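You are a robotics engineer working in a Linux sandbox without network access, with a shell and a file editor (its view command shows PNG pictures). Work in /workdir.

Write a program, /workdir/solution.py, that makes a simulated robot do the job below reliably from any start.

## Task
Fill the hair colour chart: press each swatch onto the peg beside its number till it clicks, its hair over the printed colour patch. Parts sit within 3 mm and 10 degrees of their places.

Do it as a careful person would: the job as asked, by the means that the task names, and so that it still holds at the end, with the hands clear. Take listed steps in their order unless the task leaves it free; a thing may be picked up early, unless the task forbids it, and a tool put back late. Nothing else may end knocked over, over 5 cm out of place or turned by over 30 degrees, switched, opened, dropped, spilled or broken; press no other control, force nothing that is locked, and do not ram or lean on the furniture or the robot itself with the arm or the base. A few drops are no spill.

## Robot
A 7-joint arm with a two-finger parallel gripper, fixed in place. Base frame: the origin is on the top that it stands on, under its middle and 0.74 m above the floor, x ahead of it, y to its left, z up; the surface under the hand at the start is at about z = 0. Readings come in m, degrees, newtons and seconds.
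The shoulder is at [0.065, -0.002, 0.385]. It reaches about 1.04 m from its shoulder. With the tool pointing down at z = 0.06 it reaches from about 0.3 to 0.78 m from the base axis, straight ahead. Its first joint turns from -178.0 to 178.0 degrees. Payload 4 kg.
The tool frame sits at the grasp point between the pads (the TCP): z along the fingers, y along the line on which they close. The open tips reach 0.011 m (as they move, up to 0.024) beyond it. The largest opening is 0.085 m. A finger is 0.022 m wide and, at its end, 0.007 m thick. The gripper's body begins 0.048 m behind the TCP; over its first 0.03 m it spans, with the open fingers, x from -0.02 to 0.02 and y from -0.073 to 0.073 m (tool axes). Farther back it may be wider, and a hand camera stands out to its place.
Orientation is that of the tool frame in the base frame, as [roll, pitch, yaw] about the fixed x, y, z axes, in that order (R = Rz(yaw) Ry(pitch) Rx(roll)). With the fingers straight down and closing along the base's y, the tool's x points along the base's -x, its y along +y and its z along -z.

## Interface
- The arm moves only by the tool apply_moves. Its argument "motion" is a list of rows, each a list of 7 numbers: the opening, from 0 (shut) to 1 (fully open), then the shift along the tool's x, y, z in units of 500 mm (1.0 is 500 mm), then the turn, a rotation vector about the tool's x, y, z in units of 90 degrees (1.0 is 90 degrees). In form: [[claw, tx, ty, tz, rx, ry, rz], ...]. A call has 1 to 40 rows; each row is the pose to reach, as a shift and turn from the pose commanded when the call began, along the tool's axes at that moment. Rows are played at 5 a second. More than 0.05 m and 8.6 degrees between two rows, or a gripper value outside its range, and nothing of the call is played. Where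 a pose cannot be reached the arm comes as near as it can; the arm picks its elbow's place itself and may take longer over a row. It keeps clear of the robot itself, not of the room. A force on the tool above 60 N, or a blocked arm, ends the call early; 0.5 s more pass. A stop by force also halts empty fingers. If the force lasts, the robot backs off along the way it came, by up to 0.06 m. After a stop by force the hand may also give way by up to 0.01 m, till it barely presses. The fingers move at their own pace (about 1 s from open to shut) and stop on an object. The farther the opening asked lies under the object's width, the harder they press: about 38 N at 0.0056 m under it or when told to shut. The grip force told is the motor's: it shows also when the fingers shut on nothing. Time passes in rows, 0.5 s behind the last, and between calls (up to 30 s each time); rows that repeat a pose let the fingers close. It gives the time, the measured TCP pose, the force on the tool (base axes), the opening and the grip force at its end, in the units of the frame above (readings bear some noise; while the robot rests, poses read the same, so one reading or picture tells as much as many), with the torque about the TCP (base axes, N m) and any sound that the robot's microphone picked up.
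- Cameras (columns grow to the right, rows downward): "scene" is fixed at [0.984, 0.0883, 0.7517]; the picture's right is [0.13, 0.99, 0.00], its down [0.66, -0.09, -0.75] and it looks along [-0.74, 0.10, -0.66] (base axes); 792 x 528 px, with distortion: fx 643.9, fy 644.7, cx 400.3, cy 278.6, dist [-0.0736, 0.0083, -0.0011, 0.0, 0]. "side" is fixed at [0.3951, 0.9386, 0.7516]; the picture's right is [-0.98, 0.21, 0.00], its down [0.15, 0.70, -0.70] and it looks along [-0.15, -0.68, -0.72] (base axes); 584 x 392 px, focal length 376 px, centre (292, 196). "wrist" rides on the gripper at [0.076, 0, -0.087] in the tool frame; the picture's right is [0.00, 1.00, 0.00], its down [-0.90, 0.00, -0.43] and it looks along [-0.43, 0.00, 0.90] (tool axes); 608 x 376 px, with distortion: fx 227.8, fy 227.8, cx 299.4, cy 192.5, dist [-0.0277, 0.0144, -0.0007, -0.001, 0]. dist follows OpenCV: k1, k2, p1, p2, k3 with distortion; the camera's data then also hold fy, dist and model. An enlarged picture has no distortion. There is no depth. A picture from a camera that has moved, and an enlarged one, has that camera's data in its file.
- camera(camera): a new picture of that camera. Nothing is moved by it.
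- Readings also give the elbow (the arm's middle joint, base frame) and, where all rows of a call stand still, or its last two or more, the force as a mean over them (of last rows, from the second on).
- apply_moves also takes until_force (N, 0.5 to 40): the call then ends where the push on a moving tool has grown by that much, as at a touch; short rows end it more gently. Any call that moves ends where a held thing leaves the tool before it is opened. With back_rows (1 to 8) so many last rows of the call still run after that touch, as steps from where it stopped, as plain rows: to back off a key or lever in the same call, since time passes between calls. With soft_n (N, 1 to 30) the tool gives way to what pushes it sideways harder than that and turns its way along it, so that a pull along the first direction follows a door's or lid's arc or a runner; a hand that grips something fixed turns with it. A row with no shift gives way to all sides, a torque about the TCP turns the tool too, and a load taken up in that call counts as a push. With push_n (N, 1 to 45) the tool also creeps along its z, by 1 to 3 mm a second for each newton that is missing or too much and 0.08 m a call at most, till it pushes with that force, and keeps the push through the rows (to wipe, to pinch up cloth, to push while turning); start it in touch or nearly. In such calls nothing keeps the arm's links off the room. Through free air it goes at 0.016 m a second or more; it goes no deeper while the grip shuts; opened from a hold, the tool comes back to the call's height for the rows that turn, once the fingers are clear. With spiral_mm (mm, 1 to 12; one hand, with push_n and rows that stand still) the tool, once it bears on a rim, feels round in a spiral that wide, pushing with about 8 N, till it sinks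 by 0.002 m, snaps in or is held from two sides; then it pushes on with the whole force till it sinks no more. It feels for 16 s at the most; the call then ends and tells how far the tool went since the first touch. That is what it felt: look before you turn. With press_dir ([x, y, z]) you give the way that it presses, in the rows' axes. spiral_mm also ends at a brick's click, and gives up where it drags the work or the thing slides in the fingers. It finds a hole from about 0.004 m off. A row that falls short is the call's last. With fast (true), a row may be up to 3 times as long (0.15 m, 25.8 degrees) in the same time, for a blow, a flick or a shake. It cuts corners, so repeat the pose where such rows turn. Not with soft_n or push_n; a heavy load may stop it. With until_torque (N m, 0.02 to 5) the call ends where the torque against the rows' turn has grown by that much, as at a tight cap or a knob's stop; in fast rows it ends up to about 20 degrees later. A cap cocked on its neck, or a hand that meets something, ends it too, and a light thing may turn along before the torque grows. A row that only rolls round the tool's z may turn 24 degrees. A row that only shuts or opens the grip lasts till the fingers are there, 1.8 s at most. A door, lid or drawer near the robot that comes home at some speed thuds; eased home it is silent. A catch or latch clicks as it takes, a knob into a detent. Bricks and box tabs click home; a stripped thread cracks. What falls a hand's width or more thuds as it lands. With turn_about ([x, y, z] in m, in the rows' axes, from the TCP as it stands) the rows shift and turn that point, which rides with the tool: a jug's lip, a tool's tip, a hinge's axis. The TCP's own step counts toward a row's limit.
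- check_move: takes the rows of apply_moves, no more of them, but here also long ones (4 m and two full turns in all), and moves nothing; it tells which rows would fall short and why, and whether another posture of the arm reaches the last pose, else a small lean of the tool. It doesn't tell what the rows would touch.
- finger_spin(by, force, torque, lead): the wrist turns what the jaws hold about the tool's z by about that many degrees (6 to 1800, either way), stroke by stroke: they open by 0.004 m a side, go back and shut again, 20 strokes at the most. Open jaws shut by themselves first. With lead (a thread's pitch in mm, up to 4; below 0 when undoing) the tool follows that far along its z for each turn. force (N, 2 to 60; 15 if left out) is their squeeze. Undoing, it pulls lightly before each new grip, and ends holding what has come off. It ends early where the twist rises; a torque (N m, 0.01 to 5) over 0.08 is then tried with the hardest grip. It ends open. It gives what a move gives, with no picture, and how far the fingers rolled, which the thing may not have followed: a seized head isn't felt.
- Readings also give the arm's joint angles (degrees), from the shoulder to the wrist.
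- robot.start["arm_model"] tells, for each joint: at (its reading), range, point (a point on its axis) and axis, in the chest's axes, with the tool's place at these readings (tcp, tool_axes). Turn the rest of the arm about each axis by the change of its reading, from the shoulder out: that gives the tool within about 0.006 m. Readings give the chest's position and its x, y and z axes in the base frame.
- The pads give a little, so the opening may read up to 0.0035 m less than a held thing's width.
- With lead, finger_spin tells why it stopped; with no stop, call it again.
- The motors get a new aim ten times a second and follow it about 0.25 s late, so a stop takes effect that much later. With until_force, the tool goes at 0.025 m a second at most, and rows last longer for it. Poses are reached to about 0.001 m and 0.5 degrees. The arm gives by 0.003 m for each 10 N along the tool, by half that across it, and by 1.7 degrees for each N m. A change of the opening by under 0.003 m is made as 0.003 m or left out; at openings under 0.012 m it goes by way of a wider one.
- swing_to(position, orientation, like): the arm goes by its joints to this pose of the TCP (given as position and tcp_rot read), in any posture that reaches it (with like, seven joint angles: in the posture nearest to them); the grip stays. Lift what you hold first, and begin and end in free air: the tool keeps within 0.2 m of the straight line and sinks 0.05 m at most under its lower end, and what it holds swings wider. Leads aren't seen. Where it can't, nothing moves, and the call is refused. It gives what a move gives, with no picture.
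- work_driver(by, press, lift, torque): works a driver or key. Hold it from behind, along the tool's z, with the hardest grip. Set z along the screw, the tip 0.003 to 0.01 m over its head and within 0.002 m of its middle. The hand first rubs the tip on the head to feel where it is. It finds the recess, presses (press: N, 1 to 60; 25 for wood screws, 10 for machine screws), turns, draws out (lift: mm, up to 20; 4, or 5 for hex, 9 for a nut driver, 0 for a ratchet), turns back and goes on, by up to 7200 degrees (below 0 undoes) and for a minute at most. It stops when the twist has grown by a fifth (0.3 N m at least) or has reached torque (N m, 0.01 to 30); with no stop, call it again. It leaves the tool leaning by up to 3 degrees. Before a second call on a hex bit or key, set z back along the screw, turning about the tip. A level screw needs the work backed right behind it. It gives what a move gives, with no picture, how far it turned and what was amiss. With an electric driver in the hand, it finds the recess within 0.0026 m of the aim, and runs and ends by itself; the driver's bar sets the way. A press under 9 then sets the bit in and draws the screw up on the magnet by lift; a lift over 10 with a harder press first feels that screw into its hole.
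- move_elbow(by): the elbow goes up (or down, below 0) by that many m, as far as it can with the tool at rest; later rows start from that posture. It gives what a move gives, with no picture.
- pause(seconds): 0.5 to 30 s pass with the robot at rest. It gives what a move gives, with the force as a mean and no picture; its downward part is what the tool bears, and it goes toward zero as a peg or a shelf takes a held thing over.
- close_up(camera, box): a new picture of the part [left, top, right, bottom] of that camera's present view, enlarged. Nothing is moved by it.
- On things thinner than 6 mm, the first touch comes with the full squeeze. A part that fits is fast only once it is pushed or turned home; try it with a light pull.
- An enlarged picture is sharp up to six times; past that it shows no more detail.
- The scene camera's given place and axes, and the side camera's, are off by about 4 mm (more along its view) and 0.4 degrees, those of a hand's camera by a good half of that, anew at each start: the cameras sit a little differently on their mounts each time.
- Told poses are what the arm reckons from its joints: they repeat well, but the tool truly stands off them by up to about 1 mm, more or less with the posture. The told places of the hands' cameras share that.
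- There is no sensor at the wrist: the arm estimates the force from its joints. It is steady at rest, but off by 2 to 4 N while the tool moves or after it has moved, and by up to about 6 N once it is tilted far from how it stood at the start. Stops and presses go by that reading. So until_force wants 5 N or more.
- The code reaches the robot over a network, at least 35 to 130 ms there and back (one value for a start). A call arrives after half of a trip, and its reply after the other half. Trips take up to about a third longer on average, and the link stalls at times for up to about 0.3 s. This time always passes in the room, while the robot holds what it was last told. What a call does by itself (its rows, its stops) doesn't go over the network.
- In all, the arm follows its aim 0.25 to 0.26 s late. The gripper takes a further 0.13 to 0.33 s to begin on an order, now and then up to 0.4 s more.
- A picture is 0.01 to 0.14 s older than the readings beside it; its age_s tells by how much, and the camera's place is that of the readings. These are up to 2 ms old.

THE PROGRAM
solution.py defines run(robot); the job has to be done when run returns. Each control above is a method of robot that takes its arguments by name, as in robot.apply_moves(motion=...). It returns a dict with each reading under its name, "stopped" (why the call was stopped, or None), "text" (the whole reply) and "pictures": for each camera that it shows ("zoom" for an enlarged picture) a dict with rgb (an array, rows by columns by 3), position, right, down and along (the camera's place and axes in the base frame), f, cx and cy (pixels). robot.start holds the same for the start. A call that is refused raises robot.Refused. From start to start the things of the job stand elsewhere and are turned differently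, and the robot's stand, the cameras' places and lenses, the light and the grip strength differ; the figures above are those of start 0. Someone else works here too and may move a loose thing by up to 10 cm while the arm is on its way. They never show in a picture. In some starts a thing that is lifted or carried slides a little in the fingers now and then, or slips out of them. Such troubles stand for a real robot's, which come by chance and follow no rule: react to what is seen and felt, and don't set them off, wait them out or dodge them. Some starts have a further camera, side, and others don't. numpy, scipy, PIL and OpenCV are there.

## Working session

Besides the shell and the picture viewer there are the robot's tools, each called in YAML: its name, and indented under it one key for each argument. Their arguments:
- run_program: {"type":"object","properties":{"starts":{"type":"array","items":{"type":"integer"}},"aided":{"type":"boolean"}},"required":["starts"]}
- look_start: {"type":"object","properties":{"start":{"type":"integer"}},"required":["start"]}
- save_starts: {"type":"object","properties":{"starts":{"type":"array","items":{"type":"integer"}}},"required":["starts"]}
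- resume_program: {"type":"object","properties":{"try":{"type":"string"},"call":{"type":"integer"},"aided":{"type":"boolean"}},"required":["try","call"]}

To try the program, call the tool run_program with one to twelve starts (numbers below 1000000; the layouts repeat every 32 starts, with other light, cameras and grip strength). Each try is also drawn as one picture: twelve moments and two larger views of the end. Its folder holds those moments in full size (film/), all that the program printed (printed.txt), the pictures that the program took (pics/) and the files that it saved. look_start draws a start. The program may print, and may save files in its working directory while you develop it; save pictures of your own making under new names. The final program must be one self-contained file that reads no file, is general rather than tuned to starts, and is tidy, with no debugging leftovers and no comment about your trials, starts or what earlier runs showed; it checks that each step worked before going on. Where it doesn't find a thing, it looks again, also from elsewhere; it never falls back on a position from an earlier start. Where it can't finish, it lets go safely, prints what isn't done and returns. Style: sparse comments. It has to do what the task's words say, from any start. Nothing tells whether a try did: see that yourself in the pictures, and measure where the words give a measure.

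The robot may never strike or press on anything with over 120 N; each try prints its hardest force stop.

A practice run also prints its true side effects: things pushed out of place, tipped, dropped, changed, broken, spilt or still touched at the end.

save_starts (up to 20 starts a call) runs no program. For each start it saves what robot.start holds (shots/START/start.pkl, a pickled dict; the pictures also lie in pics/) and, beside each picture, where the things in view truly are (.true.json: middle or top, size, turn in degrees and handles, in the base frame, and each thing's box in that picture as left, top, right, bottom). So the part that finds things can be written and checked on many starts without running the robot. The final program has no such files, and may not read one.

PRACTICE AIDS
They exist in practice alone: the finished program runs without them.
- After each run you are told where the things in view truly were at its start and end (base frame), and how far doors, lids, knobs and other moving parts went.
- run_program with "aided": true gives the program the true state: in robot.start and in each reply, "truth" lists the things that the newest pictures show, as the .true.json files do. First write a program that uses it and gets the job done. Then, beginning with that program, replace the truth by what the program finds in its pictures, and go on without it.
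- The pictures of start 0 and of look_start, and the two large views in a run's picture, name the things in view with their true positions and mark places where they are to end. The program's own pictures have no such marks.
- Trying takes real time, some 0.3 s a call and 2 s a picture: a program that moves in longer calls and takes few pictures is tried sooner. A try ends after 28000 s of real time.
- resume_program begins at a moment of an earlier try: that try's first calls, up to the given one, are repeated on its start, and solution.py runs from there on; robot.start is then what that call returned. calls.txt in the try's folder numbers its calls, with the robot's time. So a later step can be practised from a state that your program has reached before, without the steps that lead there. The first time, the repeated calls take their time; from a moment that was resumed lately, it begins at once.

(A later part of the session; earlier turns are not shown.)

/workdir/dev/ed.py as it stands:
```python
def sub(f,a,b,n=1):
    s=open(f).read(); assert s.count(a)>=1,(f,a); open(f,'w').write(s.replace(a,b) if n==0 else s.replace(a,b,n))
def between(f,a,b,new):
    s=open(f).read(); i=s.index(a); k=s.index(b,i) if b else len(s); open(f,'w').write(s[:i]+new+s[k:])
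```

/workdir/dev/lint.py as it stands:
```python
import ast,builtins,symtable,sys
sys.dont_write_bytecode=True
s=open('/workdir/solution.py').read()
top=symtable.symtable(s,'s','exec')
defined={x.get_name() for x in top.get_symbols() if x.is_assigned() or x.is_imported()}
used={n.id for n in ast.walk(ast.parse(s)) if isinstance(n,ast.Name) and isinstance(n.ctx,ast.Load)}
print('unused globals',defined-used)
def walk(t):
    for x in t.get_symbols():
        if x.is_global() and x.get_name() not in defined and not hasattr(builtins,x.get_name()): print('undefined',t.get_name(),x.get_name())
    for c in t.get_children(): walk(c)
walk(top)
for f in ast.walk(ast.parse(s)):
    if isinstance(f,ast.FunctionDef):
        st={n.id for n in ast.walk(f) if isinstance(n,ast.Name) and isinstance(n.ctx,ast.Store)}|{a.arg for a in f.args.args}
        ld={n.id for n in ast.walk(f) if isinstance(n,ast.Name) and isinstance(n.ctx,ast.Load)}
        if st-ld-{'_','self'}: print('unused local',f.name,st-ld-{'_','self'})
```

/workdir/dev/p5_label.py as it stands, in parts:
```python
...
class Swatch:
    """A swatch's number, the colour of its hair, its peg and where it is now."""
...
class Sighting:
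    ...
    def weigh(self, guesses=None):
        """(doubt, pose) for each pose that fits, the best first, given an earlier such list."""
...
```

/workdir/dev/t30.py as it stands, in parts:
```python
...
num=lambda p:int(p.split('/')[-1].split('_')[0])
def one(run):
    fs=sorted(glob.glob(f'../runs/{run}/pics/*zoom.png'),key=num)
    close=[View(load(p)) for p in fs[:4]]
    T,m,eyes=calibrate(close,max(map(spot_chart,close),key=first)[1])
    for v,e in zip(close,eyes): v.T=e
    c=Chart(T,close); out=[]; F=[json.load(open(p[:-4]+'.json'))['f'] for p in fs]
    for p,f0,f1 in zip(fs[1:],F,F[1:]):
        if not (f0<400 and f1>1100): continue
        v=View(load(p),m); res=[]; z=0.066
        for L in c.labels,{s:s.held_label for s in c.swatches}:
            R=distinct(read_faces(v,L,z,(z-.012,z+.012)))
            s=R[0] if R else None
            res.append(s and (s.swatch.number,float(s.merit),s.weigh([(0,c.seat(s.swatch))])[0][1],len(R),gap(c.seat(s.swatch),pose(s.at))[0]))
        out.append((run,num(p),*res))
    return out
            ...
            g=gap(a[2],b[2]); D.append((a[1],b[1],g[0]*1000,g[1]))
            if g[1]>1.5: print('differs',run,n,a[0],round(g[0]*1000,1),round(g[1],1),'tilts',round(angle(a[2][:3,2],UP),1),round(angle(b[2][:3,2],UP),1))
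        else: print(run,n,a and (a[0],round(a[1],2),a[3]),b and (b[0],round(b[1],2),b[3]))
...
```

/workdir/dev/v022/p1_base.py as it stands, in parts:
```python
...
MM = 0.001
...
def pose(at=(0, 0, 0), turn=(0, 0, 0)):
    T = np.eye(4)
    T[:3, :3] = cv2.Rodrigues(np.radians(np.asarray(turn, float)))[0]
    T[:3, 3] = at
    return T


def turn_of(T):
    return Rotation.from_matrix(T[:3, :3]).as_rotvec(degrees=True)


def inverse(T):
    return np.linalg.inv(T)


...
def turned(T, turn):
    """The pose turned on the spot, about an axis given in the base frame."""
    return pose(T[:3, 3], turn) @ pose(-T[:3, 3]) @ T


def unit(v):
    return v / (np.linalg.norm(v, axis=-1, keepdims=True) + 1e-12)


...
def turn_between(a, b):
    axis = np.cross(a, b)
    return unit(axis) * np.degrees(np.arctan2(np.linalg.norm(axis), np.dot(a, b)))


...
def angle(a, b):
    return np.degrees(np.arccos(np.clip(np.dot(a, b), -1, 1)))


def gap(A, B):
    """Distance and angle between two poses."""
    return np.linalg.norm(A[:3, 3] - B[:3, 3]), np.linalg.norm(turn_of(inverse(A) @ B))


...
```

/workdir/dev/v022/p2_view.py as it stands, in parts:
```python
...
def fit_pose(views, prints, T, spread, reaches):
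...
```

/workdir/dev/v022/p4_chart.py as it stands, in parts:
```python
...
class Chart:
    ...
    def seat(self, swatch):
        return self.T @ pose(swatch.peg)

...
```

```bash
cd /workdir/dev; python3 - <<'EOF'
from ed import *
sub('t30.py',"def one(run):","""def fin(s,c,v):
    T=s.weigh([(0,c.seat(s.swatch))])[0][1]@Swatch.ON_HEAD
    jaws=v.told[:3,0]*np.sign(v.told[:3,0]@T[:3,1]); a=angle(T[:3,1],jaws)
    if a<5: T,_=fit_pose([v],[s.swatch.label],turned(T,turn_between(T[:3,1],jaws)),[3*MM]*3+[0.03,3,1],[MM,0.7*MM])
    fin.a=a; fin.slant=angle(T[:3,2],unit(v.T[:3,3]-T[:3,3]))
    return T@inverse(Swatch.ON_HEAD)
def one(run):""")
sub('t30.py',"s.weigh([(0,c.seat(s.swatch))])[0][1],len(R),gap(c.seat(s.swatch),pose(s.at))[0]))","inverse(c.seat(s.swatch))@fin(s,c,v),len(R),fin.a,fin.slant))")
between('t30.py',"            if g[1]>1.5","        else:","""            if g[0]>0.001 or a[0]=='1': print(run,n,a[0],f'jaws {a[4]:.0f} slant {a[5]:.0f}',np.round(a[2][:3,3]*1000-[0,0,28],1),np.round(turn_of(a[2]),1),*([np.round(b[2][:3,3]*1000-[0,0,28],1),np.round(turn_of(b[2]),1)] if g[0]>0.0005 else []))
""")
EOF
OMP_NUM_THREADS=1 python3 t30.py
```

```text
022_start132 88 1 jaws 0 slant 61 [ 2.8 -0.9  1.5] [-0.1 -1.4  0.7]
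022_start132 115 None ('4', 0.94, 1)
022_start140 134 1 jaws 1 slant 37 [-1.5  1.1 -3.4] [-0.   1.7 -0.6] [-1.1  1.1 -2.9] [-0.   1.4 -0.6]
022_start142 84 1 jaws 0 slant 41 [-3.5 -0.2  4.7] [ 0.2  3.6 -0. ] [-4.4 -0.2  5.8] [ 0.2  4.3 -0.1]
022_start144 70 None ('1', 0.95, 1)
022_start144 96 1 jaws 1 slant 55 [ 2.3 -0.3  1.5] [-0.3 -1.1 -0.6]
022_start145 122 1 jaws 0 slant 55 [ 3.3 -0.5  4.3] [ 0.2 -2.9 -0.2] [ 4.3 -0.5  5.1] [ 0.1 -3.3 -0.3]
022_start146 67 1 jaws 9 slant 40 [ 1.8 -1.3 -0.3] [-5.1 -1.8  0.7]
022_start146 251 ('39', 0.94, 1) ('39', 0.95, 2)
022_start147 182 1 jaws 9 slant 40 [0.3 0.1 0.3] [-5.3 -3.1  0.5]
022_start147 186 1 jaws 9 slant 39 [-0.6  0.6 -1.2] [ 0.  -0.  -0.1]
022_start148 83 1 jaws 3 slant 46 [ 4.4 -0.8  4.8] [-6.7 -4.1  1.5]
022_start148 88 1 jaws 0 slant 47 [ 0.7  0.6 -0.1] [-0.1 -0.3  0. ]
022_start150 66 1 jaws 13 slant 18 [-0.5  0.9 -1.7] [-0.  -0.  -2.4] [ 0.8  0.5 -0.1] [-2.5 -3.5 -1.8]
022_start151 67 1 jaws 0 slant 63 [ 1.   0.1 -0.3] [ 0.2 -0.7  0.5]
022_start159 82 1 jaws 1 slant 34 [-1.5  0.5 -3. ] [ 0.   2.7 -0.9] [-0.9  0.5 -2.4] [ 0.   2.2 -0.9]
022_start159 104 1 jaws 1 slant 41 [-2.8 -0.6  5. ] [-0.2  3.2 -0.6] [-3.6 -0.6  5.8] [-0.2  3.8 -0.7]
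022_start159 129 1 jaws 1 slant 32 [-1.9 -0.1  3.7] [0.2 3.4 0.4]
022_start176 69 None ('1', 0.96, 1)
022_start176 95 1 jaws 0 slant 55 [-0.2  0.1  0.7] [-0.1  0.6 -0.5]
018_start99 396 None None
018_start99 589 1 jaws 2 slant 41 [-4.4 -0.6  4.2] [-0.4  3.5  1.5] [-5.2 -0.6  5. ] [-0.3  4.   1.5]
018_start105 84 1 jaws 2 slant 35 [ 0.5 -1.7  1.7] [-7.3 -2.5 -0.2]
018_start105 88 1 jaws 1 slant 35 [-0.6  0.2  0.6] [0.1 0.2 0.4]
018_start105 300 ('45', 0.92, 1) ('45', 0.94, 2)
018_start105 348 None ('52', 0.95, 1)
020_start123 98 1 jaws 7 slant 46 [-2.9 -1.9 -4. ] [ 0.  -0.   0.7] [ 1.2 -2.  -0.6] [ 1.1 -2.3  0.1]
020_start123 106 1 jaws 7 slant 46 [ 0.4 -0.2 -1.3] [ 0.  -0.  -0.3]
020_start123 114 1 jaws 7 slant 46 [ 0.4 -0.9 -1. ] [ 0.  -0.   0.2]
020_start123 122 1 jaws 7 slant 46 [ 0.5 -0.1 -1.2] [ 0.  -0.  -0.2] [ 4.9 -0.1  2.5] [ 1.8 -2.4 -1. ]
020_start123 130 1 jaws 7 slant 46 [ 0.6 -0.7  0. ] [ 0.  -0.   0.1]
020_start123 138 1 jaws 7 slant 46 [ 0.5  0.5 -0.2] [ 0.  -0.   0.1] [4.3 0.5 3. ] [ 1.5 -2.1 -0.5]
020_start123 161 1 jaws 0 slant 39 [ 1.4 -0.   2.1] [-0.1 -3.1 -0.4]
020_start123 184 7 jaws 1 slant 35 [-0.9  0.3  0. ] [-0.2  2.2 -0.1] [-0.2  0.3  0.7] [-0.2  1.6  0. ]
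020_start123 331 ('45', 0.91, 1) ('45', 0.94, 2)
020_start114 68 1 jaws 14 slant 39 [ 0.2 -0.1  0.2] [-0.  -0.   0.4]
020_start114 325 None None
020_start114 363 None None
020_start112 76 1 jaws 10 slant 25 [-0.6 -0.7  2.1] [-4.2  1.8  1.4] [0.5 0.2 0.5] [-0.   0.   2.3]
020_start115 220 1 jaws 14 slant 39 [0.3 1.2 0.6] [-0.  -0.   0.7] [0.4 0.3 0.3] [-3.1 -0.7  1.3]
300
[[0.85 0.91 0.   0.  ]
 [0.86 0.92 0.   0.  ]
 [0.91 0.93 0.   0.  ]
 [0.93 0.95 0.   0.  ]
 [0.95 0.96 1.25 1.38]
 [0.96 0.97 5.78 4.71]]
```

```bash
cd /workdir/dev && diff v022/solution.py ../solution.py; python3 lint.py; wc -l ../solution.py
```

```text
548c548,549
<     vagueness how much less they tell of the pose than a label does.
---
>     vagueness how much less they tell of the pose than a label does. On a shaded face, darkness
>     along the rim is taken for shadow.
551c552
<     def __init__(self, outlines, on_head, stroke, sag, vagueness=1):
---
>     def __init__(self, outlines, on_head, stroke, sag, vagueness=1, shaded=False):
555a557
>         self.rim = len(self.window) * shaded
581c583,584
<         paper = cv2.morphologyEx(seen, cv2.MORPH_CLOSE, self.window)
---
>         paper = cv2.morphologyEx(np.pad(seen, self.rim, 'edge'), cv2.MORPH_CLOSE, self.window)
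>         paper = paper[tuple(slice(self.rim, self.rim + n) for n in seen.shape)]
600,601c603,606
<         self.label = Face([o * [1 + taller / 100, 1 + wider / 100] + [0, shift * MM]
<                            for o in typeset(number)], self.ON_HEAD, 5.2 * MM, 0.06)
---
>         outlines = [o * [1 + taller / 100, 1 + wider / 100] + [0, shift * MM]
>                     for o in typeset(number)]
>         self.label, self.held_label = (Face(outlines, self.ON_HEAD, 5.2 * MM, 0.06, shaded=shaded)
>                                        for shaded in (False, True))
1407,1408c1412,1413
<         heights = z - 12 * MM, z + 12 * MM
<         for sighting in distinct(read_faces(view, self.chart.labels, z, heights)):
---
>         labels = {s: s.held_label for s in self.chart.swatches}
>         for sighting in distinct(read_faces(view, labels, z, (z - 12 * MM, z + 12 * MM))):
unused globals {'run'}
unused local trace_mat {'seen'}
1573 ../solution.py
```

```bash
cd /workdir && sed -n 1,520p solution.py
```

```text
"""Fills a hair colour chart: reads the numbers, then clicks each swatch onto its peg.

Chart and swatches share one kind of frame: x runs down the print (the way the hair
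points), y to the print's right and z out of it. Poses are 4 x 4 matrices, in metres.
"""
import itertools
import re
from collections import Counter, defaultdict
from contextlib import suppress
from functools import cached_property
from operator import itemgetter

import cv2
import numpy as np
from scipy import ndimage
from scipy.spatial.transform import Rotation

MM = 0.001
UP = np.array([0.0, 0.0, 1.0])
first = itemgetter(0)

CHART_HALF = np.array([95, 160]) * MM
CHART_THICK = 14 * MM
MAT_THICK = 8 * MM
PEGS = np.array([[-69 + 58 * r, -133 + 60 * c, 0] for r in range(3) for c in range(5)]) * MM
PEG_HEIGHT = 8 * MM
PATCH_AT, PATCH_HALF = np.array([25, 0]) * MM, np.array([13, 9]) * MM
NUMBER_AT = np.array([0.95, 28.55]) * MM

HEAD = np.array([18, 24, 16]) * MM
SOCKET_HALF = np.array([3.08, 5.05]) * MM

JAW_SPAN = 85 * MM
TIP = 23 * MM
FINGER_HALF = 11 * MM
RELEASE = 9 * MM
HOVER = 55 * MM
TOUCH = 7
GIVE = np.array([0.15, 0.15, 0.33]) * MM  # of the arm for each newton, in the tool's axes

# The typeface at its size on a swatch: outlines of x,y points in 0.05 mm, holes after '|'.
FIGURES = {
    '0': '-110,-8 -101,-42 -80,-62 -49,-74 8,-78 52,-73 85,-58 104,-35 109,-1 100,32 77,52 58,60 '
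         '31,66 -14,68 -60,61 -88,47 -105,25 | -78,-10 -76,7 -67,17 -50,24 -23,28 46,25 70,15 '
         '77,-2 75,-18 67,-27 49,-33 29,-37 -25,-37 -51,-34 -69,-27',
    '1': '-109,-11 -74,-65 -43,-65 -74,-13 76,-13 76,-67 108,-67 108,79 76,79 76,29 -109,29',
    '2': '-102,-43 -92,-57 -76,-70 -51,-77 -48,-37 -66,-30 -73,-23 -77,-12 -77,4 -69,20 -44,26 '
         '-20,13 25,-39 53,-66 77,-79 105,-79 105,69 72,69 72,-31 54,-21 7,36 -14,54 -36,64 '
         '-59,64 -77,60 -96,45 -107,19 -109,-14',
    '3': '-112,-12 -106,-37 -96,-57 -77,-72 -54,-79 -51,-40 -72,-31 -80,-14 -79,3 -70,18 -52,24 '
         '-33,20 -21,3 -19,-27 12,-27 12,1 19,18 32,28 57,28 72,16 77,-5 74,-22 62,-36 45,-41 '
         '49,-83 77,-73 95,-56 106,-30 108,2 104,27 96,45 85,57 67,67 40,71 18,63 3,46 -5,20 '
         '-14,42 -25,55 -41,63 -64,64 -87,56 -101,41 -109,18',
    '4': '-109,5 30,-86 61,-86 61,12 106,12 106,51 61,51 61,80 32,80 32,51 -109,51 | -70,12 '
         '32,12 32,-54 24,-48',
    '5': '-109,-65 12,-73 12,-35 -1,-14 -1,6 4,18 14,28 39,34 64,26 76,7 76,-12 72,-27 50,-40 '
         '53,-80 76,-72 95,-56 106,-29 109,5 100,37 85,58 63,70 33,75 3,70 -20,54 -33,29 -36,-1 '
         '-23,-32 -79,-29 -79,62 -109,62',
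    '6': '-109,-3 -106,-22 -98,-41 -73,-64 -36,-75 10,-79 55,-72 85,-58 104,-32 109,2 102,32 '
         '86,55 61,67 29,71 -3,61 -19,48 -28,32 -31,3 -26,-17 -9,-40 -49,-34 -64,-26 -77,-13 '
         '-77,9 -68,20 -55,26 -61,64 -84,54 -99,41 -106,23 | -1,-12 -1,4 4,17 21,28 56,28 71,16 '
         '76,4 76,-9 71,-20 61,-29 40,-36 24,-36 8,-29',
    '7': '-108,70 -108,-76 -75,-76 -75,32 -13,-9 22,-27 65,-41 106,-45 106,-2 66,2 31,11 -15,32 '
         '-76,69',
    '8': '-109,-14 -105,-35 -97,-51 -87,-64 -72,-72 -51,-75 -30,-70 -14,-56 -6,-36 3,-59 16,-72 '
         '34,-79 59,-79 83,-70 100,-50 108,-18 107,18 101,37 92,52 80,62 62,70 32,71 15,63 2,50 '
         '-6,28 -16,48 -30,61 -55,67 -80,61 -98,45 -107,19 | 7,-12 10,14 24,27 41,29 64,27 80,13 '
         '81,-15 74,-28 61,-37 28,-37 14,-27 | -81,-17 -81,7 -71,20 -58,24 -41,24 -28,19 -20,8 '
         '-19,-16 -31,-29 -46,-34 -59,-33 -71,-28',
    '9': '-112,-10 -105,-42 -88,-64 -64,-76 -33,-80 -5,-73 9,-65 25,-45 30,-25 30,-9 25,9 7,31 '
         '46,25 63,16 73,3 75,-10 73,-21 66,-30 52,-38 58,-75 82,-65 96,-51 104,-33 107,-2 97,31 '
         '71,55 32,67 -18,70 -61,63 -90,48 -107,24 | -79,-12 -79,1 -73,14 -54,25 -26,27 -11,20 '
         '-3,10 1,-2 0,-14 -6,-27 -25,-37 -47,-38 -61,-35 -74,-25',
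}
FIGURE_PITCH = 8.6 * MM
CHART_TYPE_SCALE = {1: 1.8, 2: 1.41}

# Each label is set a little differently: extra height and width (%), and shift to the right (mm).
LABEL_SETTING = {
    '1': (0.2, -0.6, -0.17), '4': (0.7, 1.5, 0.09), '7': (1.4, 2.3, 0.02),
    '8': (0.0, -0.2, 0.07), '10': (-1.2, 1.9, -0.10), '26': (0.0, -0.3, 0.01),
    '34': (-0.5, -0.2, 0.02), '39': (0.0, -0.2, 0.01), '45': (0.0, -0.1, -0.01),
    '48': (-0.1, -0.6, 0.02), '52': (-0.6, 0.1, -0.02), '57': (0.0, 0.9, -0.04),
    '63': (0.0, -0.3, 0.01), '71': (0.3, 1.2, -0.06), '75': (0.1, 0.7, -0.04),
}


# ---------------------------------------------------------------- geometry

def pose(at=(0, 0, 0), turn=(0, 0, 0)):
    T = np.eye(4)
    T[:3, :3] = cv2.Rodrigues(np.radians(np.asarray(turn, float)))[0]
    T[:3, 3] = at
    return T


def turn_of(T):
    return Rotation.from_matrix(T[:3, :3]).as_rotvec(degrees=True)


def inverse(T):
    return np.linalg.inv(T)


def carry(T, points):
    return np.asarray(points) @ T[:3, :3].T + T[:3, 3]


def raised(T, by):
    return pose([0, 0, by]) @ T


def turned(T, turn):
    """The pose turned on the spot, about an axis given in the base frame."""
    return pose(T[:3, 3], turn) @ pose(-T[:3, 3]) @ T


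def unit(v):
    return v / (np.linalg.norm(v, axis=-1, keepdims=True) + 1e-12)


def wrap(degrees):
    return (degrees + 180) % 360 - 180


def turn_between(a, b):
    axis = np.cross(a, b)
    return unit(axis) * np.degrees(np.arctan2(np.linalg.norm(axis), np.dot(a, b)))


def facing(T, direction):
    return turned(T, turn_between(T[:3, 2], direction))


def angle(a, b):
    return np.degrees(np.arccos(np.clip(np.dot(a, b), -1, 1)))


def gap(A, B):
    """Distance and angle between two poses."""
    return np.linalg.norm(A[:3, 3] - B[:3, 3]), np.linalg.norm(turn_of(inverse(A) @ B))


def alike(A, B, distance, turn):
    return all(np.less(gap(A, B), (distance, turn)))


def flat(xy, z=0.0):
    xy = np.asarray(xy, float)
    return np.concatenate([xy, np.full(xy.shape[:-1] + (1,), z)], -1)


def lattice(*axes):
    return np.stack(np.meshgrid(*axes, indexing='ij'), -1)


def block(low, high, step):
    """Points all over the faces of a box; the arguments are in mm."""
    points = lattice(*(np.linspace(a, b, int(np.ceil((b - a) / step)) + 1)
                       for a, b in zip(low, high)))
    return points[((points == low) | (points == high)).any(-1)] * MM


DOWN = pose(turn=[0, 180, 0])


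# ---------------------------------------------------------------- pictures

class View:
    def __init__(self, picture, mount=np.eye(4)):
        axes = np.array([picture[k] for k in ('right', 'down', 'along')]).T
        self.told = pose(picture['position'], turn_of(axes))
        self.T = self.told @ mount
        self.f = np.array([picture['f'], picture.get('fy', picture['f'])])
        self.centre = np.array([picture['cx'], picture['cy']]) - 0.5
        self.dist = np.array(picture.get('dist', np.zeros(5)), float)
        self.rgb = np.asarray(picture['rgb'], np.float32)
        self.white, self.soft = self.rgb.min(2), cv2.GaussianBlur(self.rgb, (0, 0), 0.8)
        self.size = np.array(self.white.shape[::-1])

    def pixels(self, local):
        depth = np.maximum(local[..., 2], 1e-6)
        x, y = np.clip(local[..., 0] / depth, -2, 2), np.clip(local[..., 1] / depth, -2, 2)
        if self.dist.any():
            k1, k2, p1, p2, k3 = self.dist
            r = np.minimum(x * x + y * y, 3)
            g = 1 + r * (k1 + r * (k2 + r * k3))
            x, y = (x * g + 2 * p1 * x * y + p2 * (r + 2 * x * x),
                    y * g + 2 * p2 * x * y + p1 * (r + 2 * y * y))
        return np.stack([x, y], -1) * self.f + self.centre

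    def project(self, points):
        return self.pixels(carry(inverse(self.T), points))

    def rays(self, pixels):
        """Directions in the camera's frame, with a depth of one."""
        xy = ((np.asarray(pixels, float) - self.centre) / self.f).reshape(-1, 1, 2)
        return flat(cv2.undistortPoints(xy, np.eye(3), self.dist)[:, 0], 1)

    def holds(self, pixels, border=1):
        return ((pixels >= border) & (pixels <= self.size - 1 - border)).all(-1)


def sample(image, pixels):
    grid = pixels.astype(np.float32).reshape(-1, pixels.shape[-2], 2)
    values = cv2.remap(image, grid, None, cv2.INTER_LINEAR)
    return values.reshape(pixels.shape[:-1] + image.shape[2:])


def correlation(a, b):
    return float(unit(np.ravel(a) - np.mean(a)) @ unit(np.ravel(b) - np.mean(b)))


class Print:
    """Dark shapes on a light plane, held as points and outward normals along their outlines."""

    def __init__(self, outlines, spacing, z=0.0):
        self.outlines = outlines
        points, normals = [], []
        for outline in outlines:
            sides = np.roll(outline, -1, 0) - outline
            ends = np.cumsum(np.linalg.norm(sides, axis=1))
            along = np.arange(spacing / 2, ends[-1], spacing)
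            k = np.searchsorted(ends, along)
            points.append(outline[k] + sides[k] - unit(sides[k]) * (ends[k] - along)[:, None])
            normals.append(unit(sides[k])[:, ::-1] * [1, -1])
        self.points, self.normals = flat(np.vstack(points), z), flat(np.vstack(normals))

    def edges(self, view, T, reach):
        """The outline points found in the view, each with its plane of sight (per pixel)."""
        steps = np.linspace(-1, 1, 25) * reach
        at, out = carry(T, self.points), self.normals @ T[:3, :3].T
        pixels = view.pixels(at[:, None] + out[:, None] * steps[:, None])
        light = sample(view.white, pixels)
        slope = ndimage.gaussian_filter1d(light, 1.0, axis=1, order=1, mode='nearest')
        peak = (slope * (1 - 0.5 * (steps / reach) ** 2)).argmax(1)
        near = np.abs(np.arange(len(steps)) - peak[:, None]) <= 6
        rise = (np.maximum(slope, 0) * near).sum(1)
        weight = np.maximum(slope - 0.5 * slope[np.arange(len(peak)), peak][:, None], 0) * near
        shift = weight @ steps / (weight.sum(1) + 1e-9)
        found = (view.holds(pixels).all(1) & (peak > 1) & (peak < len(steps) - 2)
                 & (rise > np.maximum(12, 0.1 * light.max(1))))
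        seen = at + out * shift[:, None]
        planes = unit(np.cross(seen, np.cross(T[:3, 2], out)))
        planes *= (np.sign((planes * out).sum(1)) * view.f[0] / at[:, 2])[:, None]
        return self.points[found], planes[found]


def fit(views, prints, place, spread, reaches):
    """Fits x so that each print, at place(x)[i] in view i's frame, lies on the edges seen.

    spread is how far each number is expected to be off zero. Returns x and, for each view,
    how many outline points lie on an edge.
    """
    spread = np.asarray(spread, float)
    n = len(spread)
    x = np.zeros(n + len(views))
    for reach in reaches:
        edges = [p.edges(v, T, reach) for v, p, T in zip(views, prints, place(x[:n] * spread))]
        owner = np.concatenate([np.full(len(e[0]), i) for i, e in enumerate(edges)])
        per_metre = np.concatenate([np.linalg.norm(e[1], axis=1) for e in edges])
        slack = np.maximum(0.35, 0.15 * reach * per_metre)
        bleed = 0.5 * np.eye(len(views))[owner]

        def misses(y):
            return np.concatenate([(carry(T, points) * planes).sum(1)
                                   for T, (points, planes) in zip(place(y * spread), edges)])

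        for widen in (3, 1.5, 1):
            base = misses(x[:n])
            J = np.column_stack([(misses(x[:n] + 1e-4 * e) - base) / 1e-4 for e in np.eye(n)]
                                + [bleed])
            miss = base + bleed @ x[n:]
            weight = 1 / (1 + (miss / (slack * widen)) ** 2) ** 2
            x -= np.linalg.solve(J.T * weight @ J + np.eye(len(x)), J.T @ (weight * miss) + x)
    hits = np.abs(misses(x[:n]) + bleed @ x[n:]) < np.maximum(0.6, 0.2 * MM * per_metre)
    return x[:n] * spread, np.bincount(owner[hits], minlength=len(views))


def fit_pose(views, prints, T, spread, reaches):
    starts = [inverse(view.T) @ T for view in views]

    def place(x):
        step = pose(x[:3], x[3:])
        return [start @ step for start in starts]

    x, hits = fit(views, prints, place, spread, reaches)
    return T @ pose(x[:3], x[3:]), hits


def rectangle(middle, half):
    return middle + half * np.array([[-1, -1], [1, -1], [1, 1], [-1, 1]])


def typeset(number):
    outlines = []
    for k, figure in enumerate(number):
        for text in FIGURES[figure].split('|'):
            points = np.array([p.split(',') for p in text.split()], float) * 0.05 * MM
            outlines.append(points + [0, (k - (len(number) - 1) / 2) * FIGURE_PITCH])
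    return outlines


def render(outlines, half, step):
    """The ink on a grid round the origin, and the grid's points."""
    count = np.round(np.asarray(half) / step).astype(int)
    canvas = np.zeros(4 * (2 * count + 1), np.uint8)
    corners = [np.round(((o / step + count) * 4 + 1.5)[:, ::-1] * 16).astype(np.int32)
               for o in outlines]
    cv2.fillPoly(canvas, corners, 1, shift=4)
    ink = cv2.resize(np.float32(canvas), None, fx=0.25, fy=0.25, interpolation=cv2.INTER_AREA)
    return ink, flat(lattice(*(np.arange(-n, n + 1) * step for n in count)))


# ---------------------------------------------------------------- the arm

class Setback(Exception):
    pass


# The hand's shape in the tool frame; the finger's is for shut jaws.
FINGER = np.vstack([block((-11, 0, 17), (11, 7, 23), 4),
                    block((-11, 0, -7), (11, 13, 17), 6),
                    block((-14, 5, -18), (14, 19, -7), 8),
                    block((-20, 10, -35), (20, 37, -18), 12)])
PALM = np.vstack([block((-20, -58, -47), (20, 58, -35), 12),
                  block((-20, -66, -62), (20, 66, -47), 12),
                  block((-22, -73, -85), (22, 73, -62), 12),
                  block((-54, -43, -142), (43, 43, -78), 16),
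                  block((43, -16, -122), (99, 16, -87), 12),
                  block((-47, -47, -172), (80, 47, -142), 16),
                  block((-45, -45, -300), (45, 45, -172), 23)])


def shortening(opening):
    """How far the fingers draw back as they open."""
    return 2.3 * (opening - 12 * MM) ** 2


def hand_points(opening):
    finger = FINGER + [0, opening / 2, -shortening(opening)]
    return np.vstack([finger, finger * [1, -1, 1], PALM])


class Arm:
    def __init__(self, robot):
        self.robot = robot
        self.clicked = False
        self.note(robot.start)
        self.aim = self.T
        self.opening = min(JAW_SPAN, self.state['width'])
        self.told_camera = inverse(self.T) @ View(robot.start['pictures']['wrist']).told
        self.mount = np.eye(4)

        model = robot.start['arm_model']
        axes = np.array(robot.start['chest axes'])
        joints = np.array(model['point'] + [model['tcp']]) @ axes + robot.start['chest position']
        self.shoulder = np.array([*joints[0, :2], joints[1, 2]])
        self.hand_length = np.linalg.norm(joints[7] - joints[5])
        elbow = np.array(model['axis'][3]) @ axes
        self.far, self.near = (
            np.linalg.norm(carry(pose(joints[3], elbow * (end - model['at'][3])),
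                                 joints[5] - joints[3]) - joints[1])
            for end in model['range'][3])

    def note(self, reply):
        self.state = reply
        self.clicked |= bool(re.search('heard:.*(snap|click)', reply.get('text', '')))
        turn = Rotation.from_euler('xyz', reply['tcp_rot'], degrees=True)
        self.T = pose(reply['position'], turn.as_rotvec(degrees=True))
        return reply

    @property
    def camera(self):
        return self.told_camera @ self.mount

    def wrist(self, T):
        return T[:3, 3] - self.hand_length * T[:3, 2] - self.shoulder

    def polar(self, T):
        """Wrist radius and bearing, tool height, lean (two numbers) and the last joint's twist."""
        wrist = self.wrist(T)
        bearing = np.degrees(np.arctan2(wrist[1], wrist[0]))
        local = pose(turn=[0, 0, -bearing]) @ T
        lean = turn_between(-UP, local[:3, 2])
        level = pose(turn=-lean) @ local
        twist = np.degrees(np.arctan2(level[1, 0], level[0, 0]))
        return np.array([np.hypot(*wrist[:2]), bearing, T[2, 3], *lean[:2], twist])

    def from_polar(self, q):
        radius, bearing, z, lean_x, lean_y, twist = q
        swing = pose(turn=[0, 0, bearing])
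        T = swing @ pose(turn=[lean_x, lean_y, 0]) @ pose(turn=[0, 0, twist + 180]) @ DOWN
        T[:2, 3] = self.shoulder[:2] + radius * swing[:2, 0] + self.hand_length * T[:2, 2]
        T[2, 3] = z
        return T

    def within_reach(self, T):
        x, y, z = self.wrist(T)
        return (np.linalg.norm([x, y, max(z, 0)]) > self.near + 10 * MM
                and np.linalg.norm([x, y, z]) < self.far - 15 * MM and abs(self.polar(T)[5]) < 165)

    def is_near(self, T):
        return alike(self.T, T, 20 * MM, 18)

    def twist(self):
        joints = self.state['joint angles']
        return joints[6] + joints[4] * np.cos(np.radians(joints[5]))

    def route(self, A, B, stride=45 * MM, turn=8.0):
        """Poses, one for each row, that lead round the base and within the last joint's range."""
        a, b = self.polar(A), self.polar(B)
        if abs(a[5]) > 165:
            a[5] = self.twist() + wrap(a[5] - self.twist())
        probes = [self.from_polar(q) for q in np.linspace(a, b, 7)]
        steps = np.array([gap(*pair) for pair in zip(probes, probes[1:])]) / (stride, turn)
        return [self.from_polar(q) for q in np.linspace(a, b, int(6 * steps.max()) + 2)[1:]]

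    def rows(self, path):
        rows, last = [], np.zeros(3)
        for T in path:
            step = inverse(self.aim) @ T
            turn = turn_of(step)
            last = min(turn, turn - 360 * unit(turn), key=lambda t: np.linalg.norm(t - last))
            rows.append([self.opening / JAW_SPAN, *step[:3, 3] / 0.5, *last / 90])
        return np.array(rows).tolist()

    def can_follow(self, path):
        keep = np.unique(np.linspace(0, len(path) - 1, 40).round().astype(int))
        try:
            reply = self.robot.check_move(motion=self.rows([path[k] for k in keep]))
        except self.robot.Refused:
            return False
        return 'fall short' not in reply['text']

    def play(self, path, **options):
        try:
            reply = self.note(self.robot.apply_moves(motion=self.rows(path), **options))
        except self.robot.Refused as refusal:
            raise Setback(refusal) from refusal
        # Rows count from the commanded pose, which the joints' friction hides in the readings.
        miss = inverse(path[-1]) @ self.T
        arrived = not reply['stopped'] and alike(self.T, path[-1], 2 * MM, 1)
        self.aim = path[-1] @ pose(0.4 * miss[:3, 3], 0.4 * turn_of(miss)) if arrived else self.T
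        return reply

    def follow(self, path):
        """False if the arm fell short."""
        for part in np.array_split(path, len(path) // 22 + 1):
            if stopped := self.play(part)['stopped']:
                raise Setback(stopped)
            if not alike(self.T, part[-1], 6 * MM, 3):
                return False
        return True

    def settle(self, T):
        for _ in range(3):
            if not self.follow(self.route(self.aim, T, 6 * MM, 3) + [T]):
                raise Setback('the arm fell short')
            if np.linalg.norm((self.T - T)[:2, 3]) < 0.7 * MM:
                break

    def line(self, shift, stride):
        count = min(36, int(np.linalg.norm(shift) / stride) + 1)
        return [pose(shift * k / count) @ self.aim for k in range(1, count + 1)]

    def feel(self, shift, stride):
        """Shifts the tool; True if that ended at a touch."""
        return bool(self.play(self.line(shift, stride), until_force=TOUCH)['stopped'])

    def press(self, normal, unloaded, forces):
        """Pushes against the normal, harder at each step, until it clicks."""
        axes = self.T[:3, :3]
        for force in forces:
            excess = np.array(self.state['ft_force']) - unloaded - force * normal
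            path = self.line(axes @ (GIVE * (excess @ axes)), 2.5 * MM)
            if self.clicked or self.play(path + path[-1:])['stopped']:
                break

    def grip(self, opening):
        self.opening = opening
        return self.play([self.aim])['width']

    def contortion(self):
        """Zero with the elbow up and the forearm unrolled; from about one on, joints run out."""
        joints = self.state['joint angles']
        return max(abs(joints[2]) / 40, abs(joints[4]) / 80)

    def swing(self, T):
        """Goes to a high pose by the joints, into the plainest posture."""
        _, bearing, *_, twist = self.polar(T).tolist()
        reply = self.note(self.robot.swing_to(
            position=T[:3, 3].tolist(), like=[bearing, 25, 0, 105, 0, 50, twist],
            orientation=Rotation.from_matrix(T[:3, :3]).as_euler('xyz', degrees=True).tolist()))
        self.aim = self.T
        if reply['stopped']:
            raise Setback(reply['stopped'])

    def vantages(self, target, heading, distance, pitch=0.0, side=0.0):
        """Poses in reach from which the wrist camera sees the target clear of the fingers."""
        outward = unit(flat((target - self.shoulder)[:2]))
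        sight = (pose(turn=[0.7 * side, 0, 0]) @ pose(turn=[0, -8, 0]))[:3, 2]
        tweaks = itertools.product(range(-40, 41, 8), (0, -18, 18))
        for lean, swerve in sorted(tweaks, key=lambda t: abs(t[0]) + abs(t[1]) / 2):
            T = (pose(turn=lean * np.cross(UP, outward)) @ pose(turn=[0, 0, heading + swerve])
                 @ DOWN @ pose(turn=[0, -pitch, 0]) @ pose(turn=[0.3 * side, 0, 0]))
            T[:3, 3] = target - T[:3, :3] @ (self.camera[:3, 3] + distance * sight)
            if self.within_reach(T):
                yield T

    def look(self, target=None, half=None):
        """A wrist picture: the whole one, or one that spans half above and below the target."""
        if target is None:
            picture = self.robot.camera(camera='wrist')['pictures']['wrist']
        else:
            lens = View(self.robot.start['pictures']['wrist'])
            local = carry(inverse(self.T @ self.camera), target)
            span = lens.size * np.clip(2 * half * lens.f[1] / local[2] / lens.size[1], 1 / 6, 1)
            corner = np.clip(lens.pixels(local) - span / 2, 0, lens.size - span)
            box = [int(round(v)) for v in (*corner, *(corner + span))]
```

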